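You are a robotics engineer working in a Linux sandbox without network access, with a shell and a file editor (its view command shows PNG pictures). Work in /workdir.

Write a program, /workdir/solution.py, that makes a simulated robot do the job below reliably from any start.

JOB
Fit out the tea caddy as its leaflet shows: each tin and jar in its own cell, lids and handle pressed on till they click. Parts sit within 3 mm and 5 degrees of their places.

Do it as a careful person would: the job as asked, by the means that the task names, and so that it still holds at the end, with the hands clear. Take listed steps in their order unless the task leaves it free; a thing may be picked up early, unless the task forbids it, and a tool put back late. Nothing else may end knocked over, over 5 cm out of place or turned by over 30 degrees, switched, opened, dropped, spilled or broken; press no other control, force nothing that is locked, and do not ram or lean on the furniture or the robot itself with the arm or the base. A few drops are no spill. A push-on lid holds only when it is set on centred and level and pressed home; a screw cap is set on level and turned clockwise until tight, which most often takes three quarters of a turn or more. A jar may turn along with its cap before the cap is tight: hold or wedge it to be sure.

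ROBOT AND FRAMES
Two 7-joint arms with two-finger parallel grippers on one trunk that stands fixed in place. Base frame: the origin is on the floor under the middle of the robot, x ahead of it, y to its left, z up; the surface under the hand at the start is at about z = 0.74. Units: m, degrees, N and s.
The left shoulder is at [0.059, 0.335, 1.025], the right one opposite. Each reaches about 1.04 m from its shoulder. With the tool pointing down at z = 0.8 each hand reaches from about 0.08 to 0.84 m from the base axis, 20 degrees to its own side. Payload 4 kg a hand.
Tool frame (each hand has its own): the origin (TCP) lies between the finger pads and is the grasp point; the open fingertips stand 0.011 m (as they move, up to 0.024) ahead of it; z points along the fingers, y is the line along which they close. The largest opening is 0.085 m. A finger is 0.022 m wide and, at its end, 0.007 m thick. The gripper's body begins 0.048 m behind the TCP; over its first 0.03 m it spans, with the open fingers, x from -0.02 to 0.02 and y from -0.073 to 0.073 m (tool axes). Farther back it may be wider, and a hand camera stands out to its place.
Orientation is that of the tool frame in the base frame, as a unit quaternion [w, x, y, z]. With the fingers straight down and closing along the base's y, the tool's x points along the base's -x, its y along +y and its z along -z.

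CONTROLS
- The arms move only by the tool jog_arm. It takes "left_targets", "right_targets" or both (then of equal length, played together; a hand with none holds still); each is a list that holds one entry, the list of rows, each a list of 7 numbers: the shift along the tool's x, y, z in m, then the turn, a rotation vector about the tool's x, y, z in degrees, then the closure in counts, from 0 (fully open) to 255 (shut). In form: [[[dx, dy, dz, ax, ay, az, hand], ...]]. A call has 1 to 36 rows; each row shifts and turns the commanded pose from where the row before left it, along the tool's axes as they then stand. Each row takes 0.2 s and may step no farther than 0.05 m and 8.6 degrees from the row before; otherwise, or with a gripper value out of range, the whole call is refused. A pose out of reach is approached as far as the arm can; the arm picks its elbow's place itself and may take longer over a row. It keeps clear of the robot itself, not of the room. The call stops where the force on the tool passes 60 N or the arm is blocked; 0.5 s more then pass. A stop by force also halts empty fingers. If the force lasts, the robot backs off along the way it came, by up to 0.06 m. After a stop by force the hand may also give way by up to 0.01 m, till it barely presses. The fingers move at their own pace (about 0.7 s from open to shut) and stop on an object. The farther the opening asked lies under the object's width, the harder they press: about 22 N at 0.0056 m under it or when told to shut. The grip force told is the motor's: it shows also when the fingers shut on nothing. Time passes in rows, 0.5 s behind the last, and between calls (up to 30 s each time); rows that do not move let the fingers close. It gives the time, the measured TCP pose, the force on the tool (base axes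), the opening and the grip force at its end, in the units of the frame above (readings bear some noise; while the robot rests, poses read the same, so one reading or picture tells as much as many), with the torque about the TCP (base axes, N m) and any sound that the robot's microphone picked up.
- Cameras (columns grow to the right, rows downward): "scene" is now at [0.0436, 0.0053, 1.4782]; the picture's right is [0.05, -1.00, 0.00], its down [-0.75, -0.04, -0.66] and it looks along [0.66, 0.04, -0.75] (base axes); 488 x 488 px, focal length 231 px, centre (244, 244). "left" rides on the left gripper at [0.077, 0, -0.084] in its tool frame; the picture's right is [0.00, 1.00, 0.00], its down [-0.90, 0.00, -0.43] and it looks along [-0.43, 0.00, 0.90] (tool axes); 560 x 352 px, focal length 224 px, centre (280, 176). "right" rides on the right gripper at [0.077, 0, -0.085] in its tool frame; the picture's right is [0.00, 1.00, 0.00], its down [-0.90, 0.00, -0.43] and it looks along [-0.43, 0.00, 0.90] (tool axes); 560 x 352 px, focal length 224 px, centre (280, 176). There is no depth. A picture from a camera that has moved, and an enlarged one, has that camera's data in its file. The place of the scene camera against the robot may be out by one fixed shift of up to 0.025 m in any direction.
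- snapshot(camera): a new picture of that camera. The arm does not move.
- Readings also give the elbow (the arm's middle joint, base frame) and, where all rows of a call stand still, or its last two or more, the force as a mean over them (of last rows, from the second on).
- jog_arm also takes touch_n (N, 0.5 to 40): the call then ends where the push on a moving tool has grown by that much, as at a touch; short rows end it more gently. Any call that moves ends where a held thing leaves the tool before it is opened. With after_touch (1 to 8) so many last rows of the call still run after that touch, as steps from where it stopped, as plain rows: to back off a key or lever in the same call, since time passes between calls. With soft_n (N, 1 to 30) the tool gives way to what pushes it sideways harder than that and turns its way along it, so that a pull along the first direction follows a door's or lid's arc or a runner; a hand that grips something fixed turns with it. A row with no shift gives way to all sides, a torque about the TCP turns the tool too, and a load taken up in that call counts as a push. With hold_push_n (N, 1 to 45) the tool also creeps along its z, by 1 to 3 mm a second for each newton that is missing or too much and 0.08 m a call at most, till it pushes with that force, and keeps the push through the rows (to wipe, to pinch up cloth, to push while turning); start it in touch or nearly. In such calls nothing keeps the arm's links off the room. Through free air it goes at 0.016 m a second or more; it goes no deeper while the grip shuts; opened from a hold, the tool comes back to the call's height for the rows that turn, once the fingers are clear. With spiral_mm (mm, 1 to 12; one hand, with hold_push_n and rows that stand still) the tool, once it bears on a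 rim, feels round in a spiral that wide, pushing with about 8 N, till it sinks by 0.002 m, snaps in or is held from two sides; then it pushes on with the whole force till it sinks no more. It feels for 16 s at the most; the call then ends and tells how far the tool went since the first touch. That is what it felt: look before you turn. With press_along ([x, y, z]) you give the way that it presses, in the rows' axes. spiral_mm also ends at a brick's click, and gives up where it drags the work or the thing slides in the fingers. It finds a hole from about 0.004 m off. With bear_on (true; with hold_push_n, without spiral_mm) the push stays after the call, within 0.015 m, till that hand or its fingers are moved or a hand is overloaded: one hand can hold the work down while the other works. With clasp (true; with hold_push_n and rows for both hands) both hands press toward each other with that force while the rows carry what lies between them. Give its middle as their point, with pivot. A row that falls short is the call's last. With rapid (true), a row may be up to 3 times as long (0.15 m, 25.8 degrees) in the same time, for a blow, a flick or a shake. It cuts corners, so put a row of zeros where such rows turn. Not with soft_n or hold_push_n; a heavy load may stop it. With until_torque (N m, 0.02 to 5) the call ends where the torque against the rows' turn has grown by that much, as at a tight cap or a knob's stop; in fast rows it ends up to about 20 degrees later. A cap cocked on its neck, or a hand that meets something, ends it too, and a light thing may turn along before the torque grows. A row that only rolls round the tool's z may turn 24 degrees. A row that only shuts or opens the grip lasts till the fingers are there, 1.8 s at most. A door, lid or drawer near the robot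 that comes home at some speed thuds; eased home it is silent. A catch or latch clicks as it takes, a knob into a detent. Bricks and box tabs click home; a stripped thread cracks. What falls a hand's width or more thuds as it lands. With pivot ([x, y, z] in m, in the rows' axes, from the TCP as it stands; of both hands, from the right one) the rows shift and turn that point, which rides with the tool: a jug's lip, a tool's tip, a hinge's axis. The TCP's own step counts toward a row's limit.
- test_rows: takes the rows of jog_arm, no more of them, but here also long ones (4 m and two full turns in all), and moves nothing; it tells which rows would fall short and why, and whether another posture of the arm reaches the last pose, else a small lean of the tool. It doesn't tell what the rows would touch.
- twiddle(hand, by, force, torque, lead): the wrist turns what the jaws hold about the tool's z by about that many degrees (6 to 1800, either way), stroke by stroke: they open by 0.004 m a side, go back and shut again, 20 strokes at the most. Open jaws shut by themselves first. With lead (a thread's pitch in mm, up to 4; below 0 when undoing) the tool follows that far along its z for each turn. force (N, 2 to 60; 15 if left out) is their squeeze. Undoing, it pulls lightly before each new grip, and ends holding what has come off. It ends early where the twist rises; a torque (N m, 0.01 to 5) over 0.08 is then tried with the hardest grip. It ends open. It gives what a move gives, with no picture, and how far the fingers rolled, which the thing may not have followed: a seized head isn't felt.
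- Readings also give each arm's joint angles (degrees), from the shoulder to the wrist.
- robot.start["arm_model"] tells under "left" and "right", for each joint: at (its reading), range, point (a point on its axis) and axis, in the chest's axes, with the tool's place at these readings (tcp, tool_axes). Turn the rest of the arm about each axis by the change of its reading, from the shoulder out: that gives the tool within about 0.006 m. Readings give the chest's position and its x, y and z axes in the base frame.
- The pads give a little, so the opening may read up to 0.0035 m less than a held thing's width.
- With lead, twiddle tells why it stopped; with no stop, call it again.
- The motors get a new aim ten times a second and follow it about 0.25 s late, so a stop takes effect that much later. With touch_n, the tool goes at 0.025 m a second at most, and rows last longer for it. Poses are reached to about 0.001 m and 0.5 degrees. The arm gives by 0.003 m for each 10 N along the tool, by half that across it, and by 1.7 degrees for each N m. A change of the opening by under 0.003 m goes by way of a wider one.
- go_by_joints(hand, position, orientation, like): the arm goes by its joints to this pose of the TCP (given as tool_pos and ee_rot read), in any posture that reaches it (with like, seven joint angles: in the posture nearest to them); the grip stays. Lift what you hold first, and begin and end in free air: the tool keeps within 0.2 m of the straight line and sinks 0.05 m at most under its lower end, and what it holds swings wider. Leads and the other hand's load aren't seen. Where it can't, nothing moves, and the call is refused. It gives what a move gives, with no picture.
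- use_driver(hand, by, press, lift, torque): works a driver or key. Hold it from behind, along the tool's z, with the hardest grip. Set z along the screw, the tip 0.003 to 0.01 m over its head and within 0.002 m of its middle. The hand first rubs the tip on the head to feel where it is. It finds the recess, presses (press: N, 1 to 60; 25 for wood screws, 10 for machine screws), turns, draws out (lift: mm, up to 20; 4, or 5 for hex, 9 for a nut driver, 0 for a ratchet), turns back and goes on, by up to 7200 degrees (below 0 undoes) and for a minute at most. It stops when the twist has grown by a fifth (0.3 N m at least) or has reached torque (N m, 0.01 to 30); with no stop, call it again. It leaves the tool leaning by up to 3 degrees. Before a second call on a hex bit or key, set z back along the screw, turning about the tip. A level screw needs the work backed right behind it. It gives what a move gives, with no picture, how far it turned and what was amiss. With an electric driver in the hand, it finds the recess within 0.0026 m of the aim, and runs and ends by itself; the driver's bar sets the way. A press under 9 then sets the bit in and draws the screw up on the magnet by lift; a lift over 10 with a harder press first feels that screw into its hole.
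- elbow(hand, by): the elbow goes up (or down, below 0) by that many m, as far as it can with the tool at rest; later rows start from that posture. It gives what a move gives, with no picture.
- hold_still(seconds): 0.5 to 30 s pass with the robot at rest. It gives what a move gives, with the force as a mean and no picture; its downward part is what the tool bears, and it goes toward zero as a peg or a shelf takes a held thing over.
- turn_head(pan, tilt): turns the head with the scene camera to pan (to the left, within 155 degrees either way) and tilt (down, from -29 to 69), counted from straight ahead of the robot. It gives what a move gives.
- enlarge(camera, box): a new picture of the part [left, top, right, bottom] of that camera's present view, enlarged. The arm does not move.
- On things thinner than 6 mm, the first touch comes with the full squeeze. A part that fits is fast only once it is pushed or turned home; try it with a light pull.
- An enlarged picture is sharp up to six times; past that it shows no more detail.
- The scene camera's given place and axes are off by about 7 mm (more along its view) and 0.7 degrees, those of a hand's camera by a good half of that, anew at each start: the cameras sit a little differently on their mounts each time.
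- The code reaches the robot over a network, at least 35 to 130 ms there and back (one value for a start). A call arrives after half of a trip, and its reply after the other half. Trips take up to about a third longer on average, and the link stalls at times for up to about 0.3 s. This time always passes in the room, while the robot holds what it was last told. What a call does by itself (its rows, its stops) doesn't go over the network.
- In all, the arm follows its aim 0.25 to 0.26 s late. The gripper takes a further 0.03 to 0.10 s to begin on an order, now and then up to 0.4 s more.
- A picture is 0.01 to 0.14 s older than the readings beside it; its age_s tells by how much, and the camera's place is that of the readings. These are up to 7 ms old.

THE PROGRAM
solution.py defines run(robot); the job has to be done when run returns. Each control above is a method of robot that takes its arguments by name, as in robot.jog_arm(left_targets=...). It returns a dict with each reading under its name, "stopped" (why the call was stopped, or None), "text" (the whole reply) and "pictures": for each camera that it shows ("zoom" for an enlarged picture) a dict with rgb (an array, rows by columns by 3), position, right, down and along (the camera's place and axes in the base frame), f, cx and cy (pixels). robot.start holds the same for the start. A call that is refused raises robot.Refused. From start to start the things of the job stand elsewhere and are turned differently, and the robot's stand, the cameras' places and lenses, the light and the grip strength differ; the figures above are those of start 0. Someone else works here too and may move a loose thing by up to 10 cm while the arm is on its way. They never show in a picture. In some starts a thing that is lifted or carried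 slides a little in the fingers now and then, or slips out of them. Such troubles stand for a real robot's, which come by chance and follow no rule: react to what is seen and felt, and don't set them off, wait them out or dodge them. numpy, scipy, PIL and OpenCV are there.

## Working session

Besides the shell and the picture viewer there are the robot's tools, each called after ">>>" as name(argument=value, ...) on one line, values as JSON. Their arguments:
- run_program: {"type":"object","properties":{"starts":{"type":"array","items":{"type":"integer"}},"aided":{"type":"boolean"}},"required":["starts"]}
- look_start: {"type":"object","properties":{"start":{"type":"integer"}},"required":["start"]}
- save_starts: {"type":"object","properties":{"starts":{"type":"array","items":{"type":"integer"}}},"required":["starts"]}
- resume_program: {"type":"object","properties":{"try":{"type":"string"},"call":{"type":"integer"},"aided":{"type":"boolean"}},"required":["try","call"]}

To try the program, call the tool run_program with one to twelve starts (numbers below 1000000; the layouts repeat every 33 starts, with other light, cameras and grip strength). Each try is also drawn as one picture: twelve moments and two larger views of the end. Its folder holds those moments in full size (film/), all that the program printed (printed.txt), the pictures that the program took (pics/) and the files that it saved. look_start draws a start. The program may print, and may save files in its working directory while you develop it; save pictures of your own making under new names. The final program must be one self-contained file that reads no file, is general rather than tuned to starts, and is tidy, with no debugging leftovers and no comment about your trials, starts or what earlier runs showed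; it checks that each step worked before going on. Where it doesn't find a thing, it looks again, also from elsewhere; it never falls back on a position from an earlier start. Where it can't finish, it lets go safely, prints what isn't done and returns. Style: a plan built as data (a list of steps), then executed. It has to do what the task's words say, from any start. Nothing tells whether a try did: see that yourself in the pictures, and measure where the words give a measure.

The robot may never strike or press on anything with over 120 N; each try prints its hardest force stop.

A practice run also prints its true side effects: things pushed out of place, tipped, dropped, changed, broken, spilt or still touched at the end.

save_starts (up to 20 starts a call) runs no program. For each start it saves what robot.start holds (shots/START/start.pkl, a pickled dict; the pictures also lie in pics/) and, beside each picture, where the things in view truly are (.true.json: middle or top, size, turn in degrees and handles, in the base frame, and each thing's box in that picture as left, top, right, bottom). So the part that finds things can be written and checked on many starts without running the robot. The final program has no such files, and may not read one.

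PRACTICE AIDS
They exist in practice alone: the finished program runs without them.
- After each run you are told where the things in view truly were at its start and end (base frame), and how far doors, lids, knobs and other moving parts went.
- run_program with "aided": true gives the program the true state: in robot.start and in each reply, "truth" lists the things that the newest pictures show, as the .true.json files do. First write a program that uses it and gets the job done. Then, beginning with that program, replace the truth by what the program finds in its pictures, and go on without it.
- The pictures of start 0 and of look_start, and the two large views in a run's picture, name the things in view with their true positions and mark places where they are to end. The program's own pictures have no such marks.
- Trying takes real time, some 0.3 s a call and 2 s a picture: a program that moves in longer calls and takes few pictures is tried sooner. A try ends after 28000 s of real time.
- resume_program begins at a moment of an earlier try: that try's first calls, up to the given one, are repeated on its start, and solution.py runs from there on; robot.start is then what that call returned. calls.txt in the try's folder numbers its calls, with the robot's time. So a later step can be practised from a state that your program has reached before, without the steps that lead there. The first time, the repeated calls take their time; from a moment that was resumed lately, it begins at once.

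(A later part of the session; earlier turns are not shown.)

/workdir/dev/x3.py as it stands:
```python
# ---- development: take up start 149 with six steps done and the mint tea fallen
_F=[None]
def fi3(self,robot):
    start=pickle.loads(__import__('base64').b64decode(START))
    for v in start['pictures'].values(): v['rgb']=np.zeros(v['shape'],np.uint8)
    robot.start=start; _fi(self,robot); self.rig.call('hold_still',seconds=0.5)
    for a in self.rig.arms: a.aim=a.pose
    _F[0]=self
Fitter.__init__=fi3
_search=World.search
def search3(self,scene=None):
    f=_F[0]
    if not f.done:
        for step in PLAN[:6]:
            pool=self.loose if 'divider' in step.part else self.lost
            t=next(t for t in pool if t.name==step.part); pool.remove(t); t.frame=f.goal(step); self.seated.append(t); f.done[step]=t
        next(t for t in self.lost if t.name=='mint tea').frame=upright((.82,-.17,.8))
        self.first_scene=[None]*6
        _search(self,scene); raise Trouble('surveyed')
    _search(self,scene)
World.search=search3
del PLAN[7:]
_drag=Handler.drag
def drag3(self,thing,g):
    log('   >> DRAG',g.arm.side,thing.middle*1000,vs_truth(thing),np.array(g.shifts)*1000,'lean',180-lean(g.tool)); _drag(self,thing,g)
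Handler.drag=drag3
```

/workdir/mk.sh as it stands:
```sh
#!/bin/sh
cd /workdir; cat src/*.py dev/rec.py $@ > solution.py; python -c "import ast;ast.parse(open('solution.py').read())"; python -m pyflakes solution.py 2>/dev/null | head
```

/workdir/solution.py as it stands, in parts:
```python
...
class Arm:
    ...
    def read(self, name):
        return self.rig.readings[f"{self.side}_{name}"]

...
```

```bash
cd /workdir && ls -d runs/03[3-9]* && grep -v "^[0-9]* enlarge\|^[0-9]* snapshot" runs/034_start149/log.txt | awk '/== STEP/{p=1} p' | cut -c1-210 | head -150
```

```text
runs/034_start149
== STEP 6 mint tea call 60 t 686.7 cpu 46
   >> DRAG right [ 798.5 -156.1  768.5] err [-0.5 -0.1 -0.5] yaw 0.0 lean 83.3/84 [[ -0.  -24.    0. ]
 [-10.3 -18.1   0. ]] lean 19.99999999999997
61 692.1 jog r 1  [0.45, -0.4801, 1.07] F [-0.3, 0.3, 0.1] w 0.0  
63 696.0 jog r 16  [0.8043, -0.1432, 0.9231] F [-0.2, 0.6, -0.8] w 0.0  
64 697.1 jog r 2  [0.8054, -0.1448, 0.8413] F [-0.6, 0.9, -0.2] w 0.0  
65 700.7 jog r 18 {'touch_n': 2} [0.8055, -0.1442, 0.8164] F [0.7, 0.1, 0.9] w 0.0 d): the force on the tool changed by as mu 
66 705.6 jog r 22 {'hold_push_n': 4} [0.7941, -0.1861, 0.8169] F [-0.7, 1.1, 1.9] w 0.0  
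67 707.0 jog r 4  [0.7936, -0.1859, 0.8455] F [-0.1, 0.7, -0.1] w 0.0  
!! TROUBLE the mint tea had to be drawn into the open
PRINT mint tea: the mint tea had to be drawn into the open
== RECOVER call 67
68 708.1 jog r 2  [0.7944, -0.1869, 0.9204] F [-0.4, 0.4, 0.0] w 0.0  
70 712.8 jog r 16  [0.4521, -0.4818, 1.0683] F [0.9, 1.0, 0.3] w 0.0  
   M  caddy True [0.94, 0.94] d [0. 0. 0.] [0. 0. 0.] err [ 0.   0.4 -0.1] yaw -0.1 lean 0.0/0
   M  honey True [0.93, 0.93] d [ 0.1 -0.  -0. ] [-0. -0.  0.] err [-0.3  1.4 -0.3] yaw 0.0 lean 0.0/0
   M  cocoa True [0.92, 0.92] d [ 0.1 -0.  -0. ] [-0. -0. -0.] err [-0.2  0.6 -0.2] yaw 0.0 lean 0.0/0
   M  lid True [0.94, 0.94] d [-0.  0.  0.] [-0. -0. -0.] err [-0.6  0.7 -0.4] yaw 0.0 lean 0.0/0
   M  coffee True [0.86, 0.86] d [-0.2  0.1 -0. ] [-0. -0. -0.] err [-0.9  1.1 -0.3] yaw 0.0 lean 0.0/0
   M  sugar True [0.71, 0.72] d [-0.3 -0.1  0. ] [ 0. -0.  0.] err [-1.   0.3 -0.2] yaw 0.0 lean 0.0/0
   M  lemon tea True [0.78, 0.78] d [ 0. -0. -0.] [-0. -0.  0.] err [ 0.6 -1.4 -0.5] yaw 0.0 lean 0.0/0
   M  lid True [0.9, 0.9] d [-0.  0.  0.] [-0. -0. -0.] err [-1.4 -0.3 -0.4] yaw 0.0 lean 0.0/0
   M  handle True [0.9, 0.9] d [-0. -0. -0.] [-0.  0.  0.] 
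   M  lid True [0.89, 0.89] d [-0.  0.  0.] [-0. -0.  0.] err [-1.3 -0.9 -0.4] yaw 0.0 lean 0.0/0
   M  lid True [0.92, 0.92] d [-0.  0.  0.] [-0. -0. -0.] err [227.6 175.3  -0.4] yaw 0.0 lean 0.0/0
   D detect [] lost ['mint tea'] cpu 3
   D detect [] lost ['mint tea'] cpu 2
77 721.8 jog l 1  [0.4485, 0.48, 1.0709] F [0.0, -0.4, -0.2] w 0.085  
78 723.3 jog r 1  [0.4521, -0.4817, 1.0684] F [1.3, 0.0, -0.8] w 0.0854  
   EXAMINE mint tea [ 843.8 -206.3  764.3] 90 err [ 45.8 -28.3  -4.7] yaw 0.0 lean 90.0/83
80 729.8 jog r 9  [0.7305, -0.2776, 0.92] F [1.0, -0.8, 2.4] w 0.0854  
81 730.5 jog r 1  [0.7291, -0.2787, 0.9148] F [-0.6, -0.5, -0.5] w 0.0854  
84 734.5 jog r 12  [0.8204, -0.2126, 0.9294] F [0.0, -0.7, 0.7] w 0.0854  
87 737.7 jog r 12  [0.7062, -0.1772, 0.9156] F [-0.1, 0.5, -0.9] w 0.0854  
   EXAMINED [ 799.3 -180.7  766.6] 84 err [ 1.3 -2.7 -2.4] yaw 0.0 lean 83.6/83 cpu 65
   D detect_fallen [('mint tea', [799.0, -181.0, 767.0], 84, 'err [ 1.3 -2.7 -2.4] yaw 0.0 lean 83.6/83')] lost [] cpu 12
== STEP 6 mint tea call 88 t 737.7 cpu 65
   >> pick right cost 3.2 pinch [ 0.   0.  14.3] tool z in part [0.59, -0.0, -0.81] at [ 900.9 -265.2  766.5] cpu 65
89 747.0 jog r 1  [0.7066, -0.1764, 0.9169] F [0.1, 0.1, -0.4] w 0.0651  
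91 750.2 jog r 13  [0.8451, -0.2968, 0.8648] F [1.0, 0.2, -0.4] w 0.0651  
92 751.0 jog r 1  [0.8446, -0.2974, 0.8547] F [-0.4, 0.0, 0.3] w 0.0651  
   M  lid True [0.68, 0.84] d [-2.3  0.1  0. ] [-0. -0.  0.] err [225.2 175.3  -0.4] yaw 0.0 lean 0.0/0
   M  mint tea True [0.55, 0.74] d [-1.9  2.4  0. ] [ 0. -0.  0.] err [-0.6 -0.4 -2.4] yaw 0.0 lean 83.6/83
94 752.3 jog r 2  [0.8782, -0.2772, 0.7997] F [-0.8, -0.1, -0.6] w 0.0651  
   M  lid True [0.94, 0.92] d [ 0.6 -0.3 -0. ] [0. 0. 0.] err [225.9 175.   -0.4] yaw 0.0 lean 0.0/0
96 753.3 jog r 1  [0.8842, -0.2743, 0.7914] F [-0.3, 0.6, 0.5] w 0.0651  
97 755.5 jog r 8 {'touch_n': 4} [0.8992, -0.2651, 0.7655] F [-0.9, -0.3, -1.5] w 0.0651  
98 756.2 jog r 1  [0.8989, -0.2654, 0.7658] F [0.1, -1.1, 0.0] w 0.0651  
99 757.9 jog r 1  [0.8992, -0.2654, 0.7661] F [0.9, 0.7, 2.4] w 0.0505  
   >> put_down right cost 1.1 pinch [ 0.   0.  14.3] tool z in part [0.59, -0.0, -0.81] at [416.6  24.3 766.1] cpu 66
100 759.4 jog r 4  [0.8989, -0.2655, 0.7955] F [-0.4, 0.7, 0.9] w 0.0505  
101 760.8 jog r 4  [0.8996, -0.2658, 0.8266] F [0.2, -0.8, -1.3] w 0.0505  
102 762.1 jog r 3  [0.8193, -0.2708, 0.8688] F [-0.5, 0.3, -0.3] w 0.0505  
104 766.9 jog r 21  [0.3607, -0.0314, 0.8709] F [0.2, 0.1, 0.1] w 0.0505  
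105 768.2 jog r 3  [0.4185, 0.0255, 0.7904] F [-0.8, -0.7, -0.2] w 0.0505  
   M held lid True [0.88, 0.84] d [-1.  -0.3  0.1] [-0. -0.  0.] err [-40.8 301.4  24. ] yaw 0.0 lean 0.2/0
107 769.2 jog r 1  [0.4182, 0.0253, 0.7741] F [-0.2, 0.6, -0.2] w 0.0505  
108 769.9 jog r 1  [0.4179, 0.0251, 0.7742] F [-0.3, -0.6, 0.0] w 0.0505  
109 771.8 jog r 11 {'touch_n': 2} [0.418, 0.0253, 0.7662] F [0.4, -0.4, 1.1] w 0.0505 ): the force on the tool changed by as muc 
110 773.1 jog r 1  [0.418, 0.0253, 0.7662] F [0.8, -0.6, -0.2] w 0.0567  
111 774.9 jog r 6  [0.4175, 0.0248, 0.8063] F [-0.4, -0.2, -0.8] w 0.0567  
   >> DRAG right [ 797.4 -178.4  766.6] err [-0.6 -0.4 -2.4] yaw 0.0 lean 83.6/83 [[ -0.  -24.    0. ]
 [-10.6 -17.6   0. ]] lean 19.99999999999997
112 776.3 jog r 1  [0.4174, 0.0249, 0.8061] F [-0.3, -0.3, 1.2] w 0.0  
113 777.3 jog r 2  [0.4176, 0.0238, 0.8695] F [-0.8, -0.6, -0.5] w 0.0  
115 782.9 jog r 24  [0.8045, -0.1692, 0.8681] F [-0.5, 0.8, -0.8] w 0.0  
116 783.6 jog r 1  [0.8053, -0.1692, 0.8398] F [0.7, 0.9, 1.6] w 0.0  
117 786.7 jog r 18 {'touch_n': 2} [0.8047, -0.1694, 0.8182] F [-0.1, -0.4, 0.1] w 0.0 d): the force on the tool changed by as mu 
118 791.6 jog r 22 {'hold_push_n': 4} [0.7923, -0.2115, 0.8155] F [-0.5, 0.1, 0.9] w 0.0  
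119 793.0 jog r 4  [0.7929, -0.2109, 0.8448] F [0.1, 0.1, 0.1] w 0.0  
!! TROUBLE the mint tea had to be drawn into the open
PRINT mint tea: the mint tea had to be drawn into the open
== RECOVER call 119
120 794.0 jog r 2  [0.7932, -0.2112, 0.92] F [0.8, 0.2, -1.5] w 0.0  
122 797.5 jog r 11  [0.4525, -0.4803, 1.0708] F [0.4, -0.2, 0.4] w 0.0  
   M  caddy True [0.94, 0.94] d [0. 0. 0.] [ 0.  0. -0.] err [ 0.   0.4 -0.1] yaw -0.1 lean 0.0/0
   M  honey True [0.92, 0.92] d [-0.  0. -0.] [ 0. -0.  0.] err [-0.4  1.4 -0.3] yaw 0.0 lean 0.0/0
   M  lid True [0.94, 0.94] d [-0.4  2.1  0. ] [ 0. -0. -0.] err [-41.7 303.2  -0.4] yaw 0.0 lean 0.0/0
   M  cocoa True [0.92, 0.93] d [-0. -0. -0.] [-0. -0.  0.] err [-0.3  0.5 -0.2] yaw 0.0 lean 0.0/0
   M  lid True [0.95, 0.97] d [0.  0.1 0. ] [-0. -0. -0.] err [-0.6  0.8 -0.4] yaw 0.0 lean 0.0/0
   M  coffee True [0.82, 0.84] d [ 0.1 -0.1 -0. ] [-0. -0.  0.] err [-0.8  0.9 -0.3] yaw 0.0 lean 0.0/0
   M  sugar True [0.71, 0.7] d [-0.  0.  0.] [ 0. -0.  0.] err [-1.   0.3 -0.2] yaw 0.0 lean 0.0/0
   M  lemon tea True [0.79, 0.79] d [ 0.  0. -0.] [ 0. -0.  0.] err [ 0.6 -1.3 -0.5] yaw 0.0 lean 0.0/0
   M  lid True [0.89, 0.89] d [ 0. -0.  0.] [-0. -0.  0.] err [-1.4 -0.3 -0.4] yaw 0.0 lean 0.0/0
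   M  handle True [0.89, 0.9] d [ 0.  0. -0.] [-0.  0. -0.] 
   M  lid True [0.89, 0.89] d [-0. -0.  0.] [-0. -0.  0.] err [-1.3 -0.9 -0.4] yaw 0.0 lean 0.0/0
   D detect [] lost ['mint tea'] cpu 3
   D detect [] lost ['mint tea'] cpu 2
129 806.2 jog l 1  [0.4485, 0.48, 1.0709] F [-0.3, 0.7, -0.3] w 0.085  
130 808.5 jog r 1  [0.4514, -0.4818, 1.0705] F [-0.3, -0.7, 0.4] w 0.0849  
   EXAMINE mint tea [ 819.8 -211.   764.3] 90 err [ 20.8 -14.   -3.7] yaw 0.0 lean 90.0/83
132 815.2 jog r 9  [0.7235, -0.2826, 0.9215] F [0.1, 0.4, 0.9] w 0.0849  
133 816.7 jog r 1  [0.7251, -0.2826, 0.9151] F [-0.4, -0.3, 0.1] w 0.0849  
136 819.8 jog r 12  [0.8169, -0.2133, 0.9287] F [0.8, -0.5, 0.8] w 0.0849  
137 820.5 jog r 1  [0.8164, -0.2131, 0.9283] F [0.4, -0.3, 0.0] w 0.0849  
140 823.6 jog r 12  [0.7118, -0.1746, 0.9155] F [-0.5, -0.3, -0.3] w 0.0849  
   EXAMINED [ 799.1 -199.6  767.8] 83 err [ 0.1 -2.6 -0.2] yaw 0.0 lean 83.5/83 cpu 85
   D detect_fallen [('mint tea', [799.0, -200.0, 768.0], 83, 'err [ 0.1 -2.6 -0.2] yaw 0.0 lean 83.5/83')] lost [] cpu 11
== STEP 6 mint tea call 141 t 823.6 cpu 85
   >> pick right cost 5.3 pinch [ 0.   0.  62.3] tool z in part [0.59, -0.0, -0.81] at [ 772.1 -182.4  780.6] cpu 85
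142 832.7 jog r 1  [0.7118, -0.1745, 0.9156] F [0.4, -0.3, 0.1] w 0.0632  
144 836.1 jog r 14  [0.7021, -0.1416, 0.8558] F [0.3, -0.2, 0.2] w 0.0632  
   M  sugar True [0.5, 0.57] d [-0.5 -0.3 -0. ] [-0. -0. -0.] err [-1.5 -0.  -0.2] yaw 0.0 lean 0.0/0
   M  mint tea True [0.57, 0.59] d [-0.7  0.4 -0. ] [ 0.  -0.   0.7] err [-0.6 -2.2 -0.2] yaw 0.0 lean 83.5/83
146 837.3 jog r 2  [0.7458, -0.1669, 0.8079] F [-0.8, 0.7, 0.7] w 0.0632  
   M  mint tea None [] d [0. 0. 0.] [-0.  0.  0.] err [-0.6 -2.2 -0.2] yaw 0.0 lean 83.5/83
148 838.1 jog r 1  [0.7518, -0.1703, 0.8009] F [0.7, 0.4, 0.2] w 0.0632  
149 840.3 jog r 8 {'touch_n': 4} [0.7716, -0.1815, 0.7793] F [-0.1, 0.4, -0.7] w 0.0632  
150 841.0 jog r 1  [0.7715, -0.1814, 0.7797] F [0.7, -0.1, -0.6] w 0.0632  
151 842.7 jog r 1  [0.7716, -0.1819, 0.7801] F [-1.5, -0.3, -0.5] w 0.0484  
152 844.1 jog r 4  [0.7711, -0.182, 0.8107] F [0.4, -0.7, -0.7] w 0.0484  
153 845.7 jog r 4  [0.7707, -0.182, 0.8402] F [-0.6, 0.1, -0.5] w 0.0484  
154 846.8 jog r 2  [0.7715, -0.1815, 0.9172] F [-0.9, -0.2, 0.0] w 0.0484  
156 850.8 jog r 17  [0.6092, 0.0568, 0.9353] F [-0.7, -0.1, -0.6] w 0.0477  
   M  caddy True [0.87, 0.87] d [-1.  -2.2 -0. ] [-0. -0. -0.] err [-1.  -1.9 -0.1] yaw -0.2 lean 0.0/0
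   M held mint tea True [0.73, 0.78] d [-0.2 -1.8 -0.8] [ 0.1 -0.  -0. ] err [-0.1 -2.4  2.5] yaw 0.0 lean 0.2/2
159 852.2 jog r 2  [0.6083, 0.0571, 0.8768] F [-0.4, -0.6, -1.7] w 0.0477  
   M  caddy True [0.94, 0.94] d [ 0.4 -0.1  0. ] [-0.  0. -0.] err [-0.6 -1.9 -0.1] yaw -0.2 lean 0.0/0
   M held mint tea True [0.73, 0.83] d [-0.2 -1.1  1.5] [-2.5 -0.1  0. ] err [-0.1 -3.1  3.5] yaw 0.0 lean 2.3/2
162 853.6 jog r 1  [0.609, 0.0561, 0.8678] F [0.8, 0.2, -1.0] w 0.0477  
163 854.3 jog r 1  [0.609, 0.0561, 0.8675] F [0.1, -0.5, -1.0] w 0.0477  
164 855.8 jog r 10 {'touch_n': 2} [0.609, 0.0564, 0.8618] F [0.5, -0.5, 0.1] w 0.0477 ): the force on the tool changed by as muc 
165 861.4 jog r 25 {'hold_push_n': 2} [0.6085, 0.0565, 0.8399] F [0.0, -1.9, -0.7] w 0.0477  
166 863.7 jog r 16 {'touch_n': 5} [0.6091, 0.0562, 0.8291] F [0.6, -0.6, 0.2] w 0.0477 ): the force on the tool changed by as muc 
167 865.2 jog r 11 {'touch_n': 7.5} [0.609, 0.0566, 0.8288] F [-0.6, -0.2, -0.6] w 0.0477 ): the force on the tool changed by as muc 
   PRESS mint tea False [-0.2  0.2  5.2] []
168 867.0 jog r 6  [0.6096, 0.0556, 0.875] F [0.2, 0.4, -0.7] w 0.0477  
   M  caddy True [0.96, 0.96] d [ 0.  0. -0.] [-0. -0.  0.] err [-0.6 -1.9 -0.1] yaw -0.2 lean 0.0/0
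   M held mint tea True [0.63, 1.0] d [-0.3  0.1 -5.6] [ 1.7 -0.  -0. ] err [-1.1 -3.1 -2.6] yaw 0.0 lean 1.9/4
   M  caddy True [0.96, 0.96] d [0.4 2.2 0. ] [ 0.  -0.   0.1] err [-0.2  0.4 -0.1] yaw -0.1 lean 0.0/0
   M held mint tea True [0.68, 0.87] d [-0.2  0.7  1.9] [ 1.8  0.  -0. ] err [-1.3 -2.4  0.3] yaw 0.0 lean 3.7/4
173 868.8 jog r 1  [0.6101, 0.0576, 0.8706] F [0.0, 0.0, -1.1] w 0.0477  
174 869.6 jog r 1  [0.61, 0.0576, 0.8713] F [0.8, 0.9, -0.2] w 0.0477  
175 872.1 jog r 10 {'touch_n': 2} [0.609, 0.0579, 0.8526] F [-0.5, 0.0, -0.4] w 0.0477  
176 875.9 jog r 20 {'touch_n': 5} [0.6097, 0.0583, 0.8281] F [1.2, -0.1, 0.6] w 0.0477 d): the force on the tool changed by as mu 
   PRESS mint tea True [-0.   0.5  0.5] []
177 876.8 jog r 1  [0.6098, 0.0583, 0.828] F [0.1, 0.6, 0.1] w 0.0551  
178 878.6 jog r 6  [0.61, 0.0581, 0.8682] F [0.3, 0.6, 0.0] w 0.0551  
180 881.4 jog r 11  [0.5435, 0.07, 1.0001] F [0.6, 0.1, 0.1] w 0.0551  
181 882.2 jog r 1  [0.5436, 0.07, 1.0001] F [-0.4, 0.5, -0.1] w 0.0551  
   M  caddy True [0.97, 0.98] d [-0.2  0.1  0. ] [-0.  0.  0.] err [-0.8 -1.8 -0.1] yaw -0.2 lean 0.0/0
   M  mint tea True [0.94, 0.94] d [0.2 0.6 0. ] [ 0.  0. -0.] err [-1.1 -1.7 -0.5] yaw 0.0 lean 0.0/0
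   M  green tea True [1.0, 1.0] d [-0.7 -0.1 -0. ] [ 0. -0. -0.] err [-0.8 -2.5 -0.5] yaw 0.0 lean 0.0/0
   M  black tea True [0.66, 0.93] d [-1.4 -0.8  0. ] [-0.  0. -0.] err [-0.4 -2.2 -0.5] yaw 0.0 lean 0.0/0
   OFF black 1.6 green 0.7 mint  0.6
184 886.8 jog r 14  [0.4504, -0.4799, 1.0673] F [0.4, 0.1, -0.3] w 0.0551  
PRINT The caddy is fitted out.
== END 184 886.8 cpu 88 real 412 MB 262
```

```bash
cd /workdir && ./mk.sh dev/_s149.py dev/x3.py
```

```text
(no output)
```

>>> resume_program(try="032_start149", call=463, aided=false)

```text
start 149: the program ran to its end; ended at 795 s after 148 calls; force stops 0; side effects: none; picture: runs/035_start149/film.png
truly, at the start (base frame, m): tea caddy middle [0.58, 0.095, 0.761], turned -90.0 degrees; short divider middle [0.605, 0.47, 0.766], turned 0.0 degrees; short divider middle [0.605, 0.41, 0.766], turned 0.0 degrees; short divider middle [0.605, 0.35, 0.766], turned 0.0 degrees; long divider middle [0.699, 0.41, 0.766], turned -90.0 degrees; black tea tin middle [0.72, -0.256, 0.787], turned -90.0 degrees; green tea tin middle [0.569, -0.25, 0.787], turned -71.0 degrees; mint tea tin middle [0.842, -0.179, 0.782], turned 32.0 degrees; lemon tea tin middle [0.707, 0.176, 0.782], turned -77.0 degrees; coffee jar middle [0.463, -0.354, 0.776], turned 150.0 degrees; cocoa jar middle [0.551, -0.155, 0.781], turned 10.0 degrees; sugar jar middle [0.674, -0.16, 0.781], turned 79.0 degrees; honey jar middle [0.441, -0.098, 0.776], turned -160.0 degrees; tin lid middle [0.452, -0.27, 0.748], turned 72.0 degrees; tin lid middle [0.681, -0.436, 0.748], turned 98.0 degrees; tin lid middle [0.599, -0.414, 0.748], turned -80.0 degrees
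truly, at the end (base frame, m): tea caddy middle [0.58, 0.095, 0.761], turned -90.0 degrees; short divider middle [0.58, 0.095, 0.77], turned 0.0 degrees; short divider middle [0.58, 0.036, 0.77], turned 0.0 degrees; short divider middle [0.58, 0.155, 0.77], turned 0.0 degrees; long divider middle [0.58, 0.095, 0.77], turned -90.0 degrees; black tea tin middle [0.608, 0.183, 0.792], turned -59.0 degrees; green tea tin middle [0.609, 0.125, 0.792], turned -71.0 degrees; mint tea tin middle [0.61, 0.066, 0.792], turned -82.0 degrees; lemon tea tin middle [0.707, 0.176, 0.782], turned -77.0 degrees; coffee jar middle [0.463, -0.354, 0.776], turned 150.0 degrees; cocoa jar middle [0.551, -0.155, 0.781], turned 10.0 degrees; sugar jar middle [0.648, -0.251, 0.781], turned 79.0 degrees; honey jar middle [0.441, -0.098, 0.776], turned -160.0 degrees; tin lid middle [0.452, -0.27, 0.748], turned 72.0 degrees; tin lid middle [0.681, -0.436, 0.748], turned 98.0 degrees; tin lid middle [0.599, -0.414, 0.748], turned -80.0 degrees
```

```bash
cd /workdir && cat src/*.py > solution.py && python -c "import ast;ast.parse(open('solution.py').read())" && awk 'length>120' solution.py | wc -l; d=$(ls -d runs/0*_start149 | tail -1); echo $d; awk '/== STEP/{p=1} p' $d/log.txt | grep ">>\|PRINT\|PRESS\|OFF\|END\|held\|Trace" | cut -c1-170; diff old/solution_032.py solution.py
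```

```text
0
runs/035_start149
   >> pick right cost 32.5 pinch [ 0.  0. 22.] tool z in part [-1.0, -0.0, -0.0] at [ 814.2 -171.7  777.6] cpu 51
   >> hand_over right cost 0.3 pinch [ 0.  0. 22.] tool z in part [-1.0, 0.0, -0.0] at [ 600.    0. 1000.] cpu 51
   M held mint tea True [0.79, 0.75] d [-0.1 -1.7 -0.2] [-1.   0.1 -0.1] 
   M held mint tea True [0.93, 0.94] d [ 0.5 -0.6 -0.5] [ 0.1  0.1 -0.1] 
   M held mint tea True [0.8, 0.78] d [-0.3  0.3 -0.4] [0.3 0.1 0. ] 
   M held mint tea True [0.81, 0.82] d [-0.1  0.3  0.3] [0.4 0.2 0. ] 
   PRESS mint tea True [ 0.3 -1.3 -0.2] []
   OFF black 1.7 green 0.6 mint  0.3
PRINT The caddy is fitted out.
== END 148 794.6 cpu 53 real 259 MB 269
73c73
<     return norm(swing(UP, frame[:3, 2]))
---
>     return np.degrees(np.arccos(np.clip(frame[2, 2], -1, 1)))
913a914,916
>     def bear_along(self, way, force):
>         self.follow(way, hold_push_n=force, press_along=(-self.aim[2, :3]).tolist())
> 
917,918c920
<         way = [self.aim] + [shifted(self.aim, shift) for shift in spiral] + [self.aim]
<         self.follow(way, hold_push_n=2, press_along=(-self.aim[2, :3]).tolist())
---
>         self.bear_along([self.aim] + [shifted(self.aim, shift) for shift in spiral] + [self.aim], 2)
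1498a1501
> DRAG = 0.024            # how far a thing that can't be gripped is drawn aside at a time
1529c1532
<     shifts: tuple = ()      # by which a picked thing is drawn out
---
>     shifts: tuple = ()      # by which the thing is drawn out
1562c1565,1568
< LYING_BARREL = holds(0.0483, 0.066, 0.022, (90, -90, 110, -110), depth=0.008)
---
> ACROSS = [side * pitch for pitch in (55, 72, 90, 110, 130) for side in (1, -1)]
> LYING_BARREL = (holds(0.0483, 0.066, 0.022, (90, -90, 110, -110), depth=0.008)
>                 + holds(0.0483, 0.06, 0.008, ACROSS, dislike=10) + holds(0.0483, 0.06, 0.035, ACROSS, dislike=10))
> FINGERTIPS = Hold(0, pose(), np.zeros(3), 0, 0, 0)
1677a1684,1706
>     def dragging(self, thing):
>         """Sliding or rolling a fallen thing toward the open, with the shut fingertips on top of it."""
>         room, tall, options = self.world.solids(thing), self.world.solids(thing, *self.world.trays), []
>         least, axis = thing.solids.gap(room, 0) - 0.001, thing.frame[:3, 2]
>         above = spread(thing.middle, thing.middle + UP * 0.06, 0.001)
>         top = above[np.argmax(thing.solids.distances(above).min(0) > 0)]
>         across = unit(np.cross(UP, axis)) * (not thing.flat and abs(axis[2]) < 0.5)
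>         for shift in circle(16) * DRAG:
>             stops = [thing.solids.moved(pose(shift * share)) for share in (0.3, 0.6, 1)]
>             if min(stop.gap(room, 0) for stop in stops) < least:
>                 continue
>             rolled = across * (shift @ across)      # over which the fingertips go twice as far as the thing
>             worth = 2000 * stops[-1].gap(tall, 0.15) + 500 * norm(rolled)
>             for arm, yaw, pitch in itertools.product(self.arms, range(0, 360, 45), (0, 20, -20, 40, -40)):
>                 axes = tool_axes(bearing(shift) + yaw, pitch)
>                 tip = axes @ (-0.011 * np.sign(pitch), 0, finger_tip(0))
>                 tool = pose(top - rolled / 2 - tip, axes)
>                 way = [shifted(tool, (shift + rolled) * share + UP * up) for share in (0, 0.5, 1) for up in (0, 0.03)]
>                 if arm.reaches(way[1]) and arm.reaches(way[-2]):
>                     cost = arm.strain(tool) + (pitch / 20) ** 2 + (yaw % 180 > 0) - worth
>                     options.append((Grasp(cost, arm, FINGERTIPS, tool, (shift, rolled)), [(gripper(0), way)]))
>         return self.judge(options, thing)
> 
1787a1817,1820
>         for thing in things:
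>             if lean(thing.frame) > 30 and thing.kind is not HANDLE and (grasp := planner.dragging(thing)):
>                 self.drag(thing, grasp)
>                 raise Trouble(f"the {part} had to be drawn into the open")
1788a1822,1834
> 
>     def drag(self, thing, grasp):
>         """Bears lightly on the thing and draws it aside, where it will have to be looked for."""
>         arm, (shift, rolled) = grasp.arm, grasp.shifts
>         self.world.park(arm.other)
>         arm.grip(0)
>         self.world.travel(arm, shifted(grasp.tool, UP * 0.02))
>         self.world.lose(thing)
>         arm.way_out = [shifted(grasp.tool, UP * 0.03)]
>         if arm.lower(grasp.tool[2, 3] - 0.015, 2):
>             arm.bear_along(arm.way_to(shifted(arm.aim, shift + rolled), 0.002), 4)
>             arm.way_out, thing.frame = [shifted(arm.aim, UP * 0.03)], shifted(thing.frame, shift)
>         arm.leave()
```

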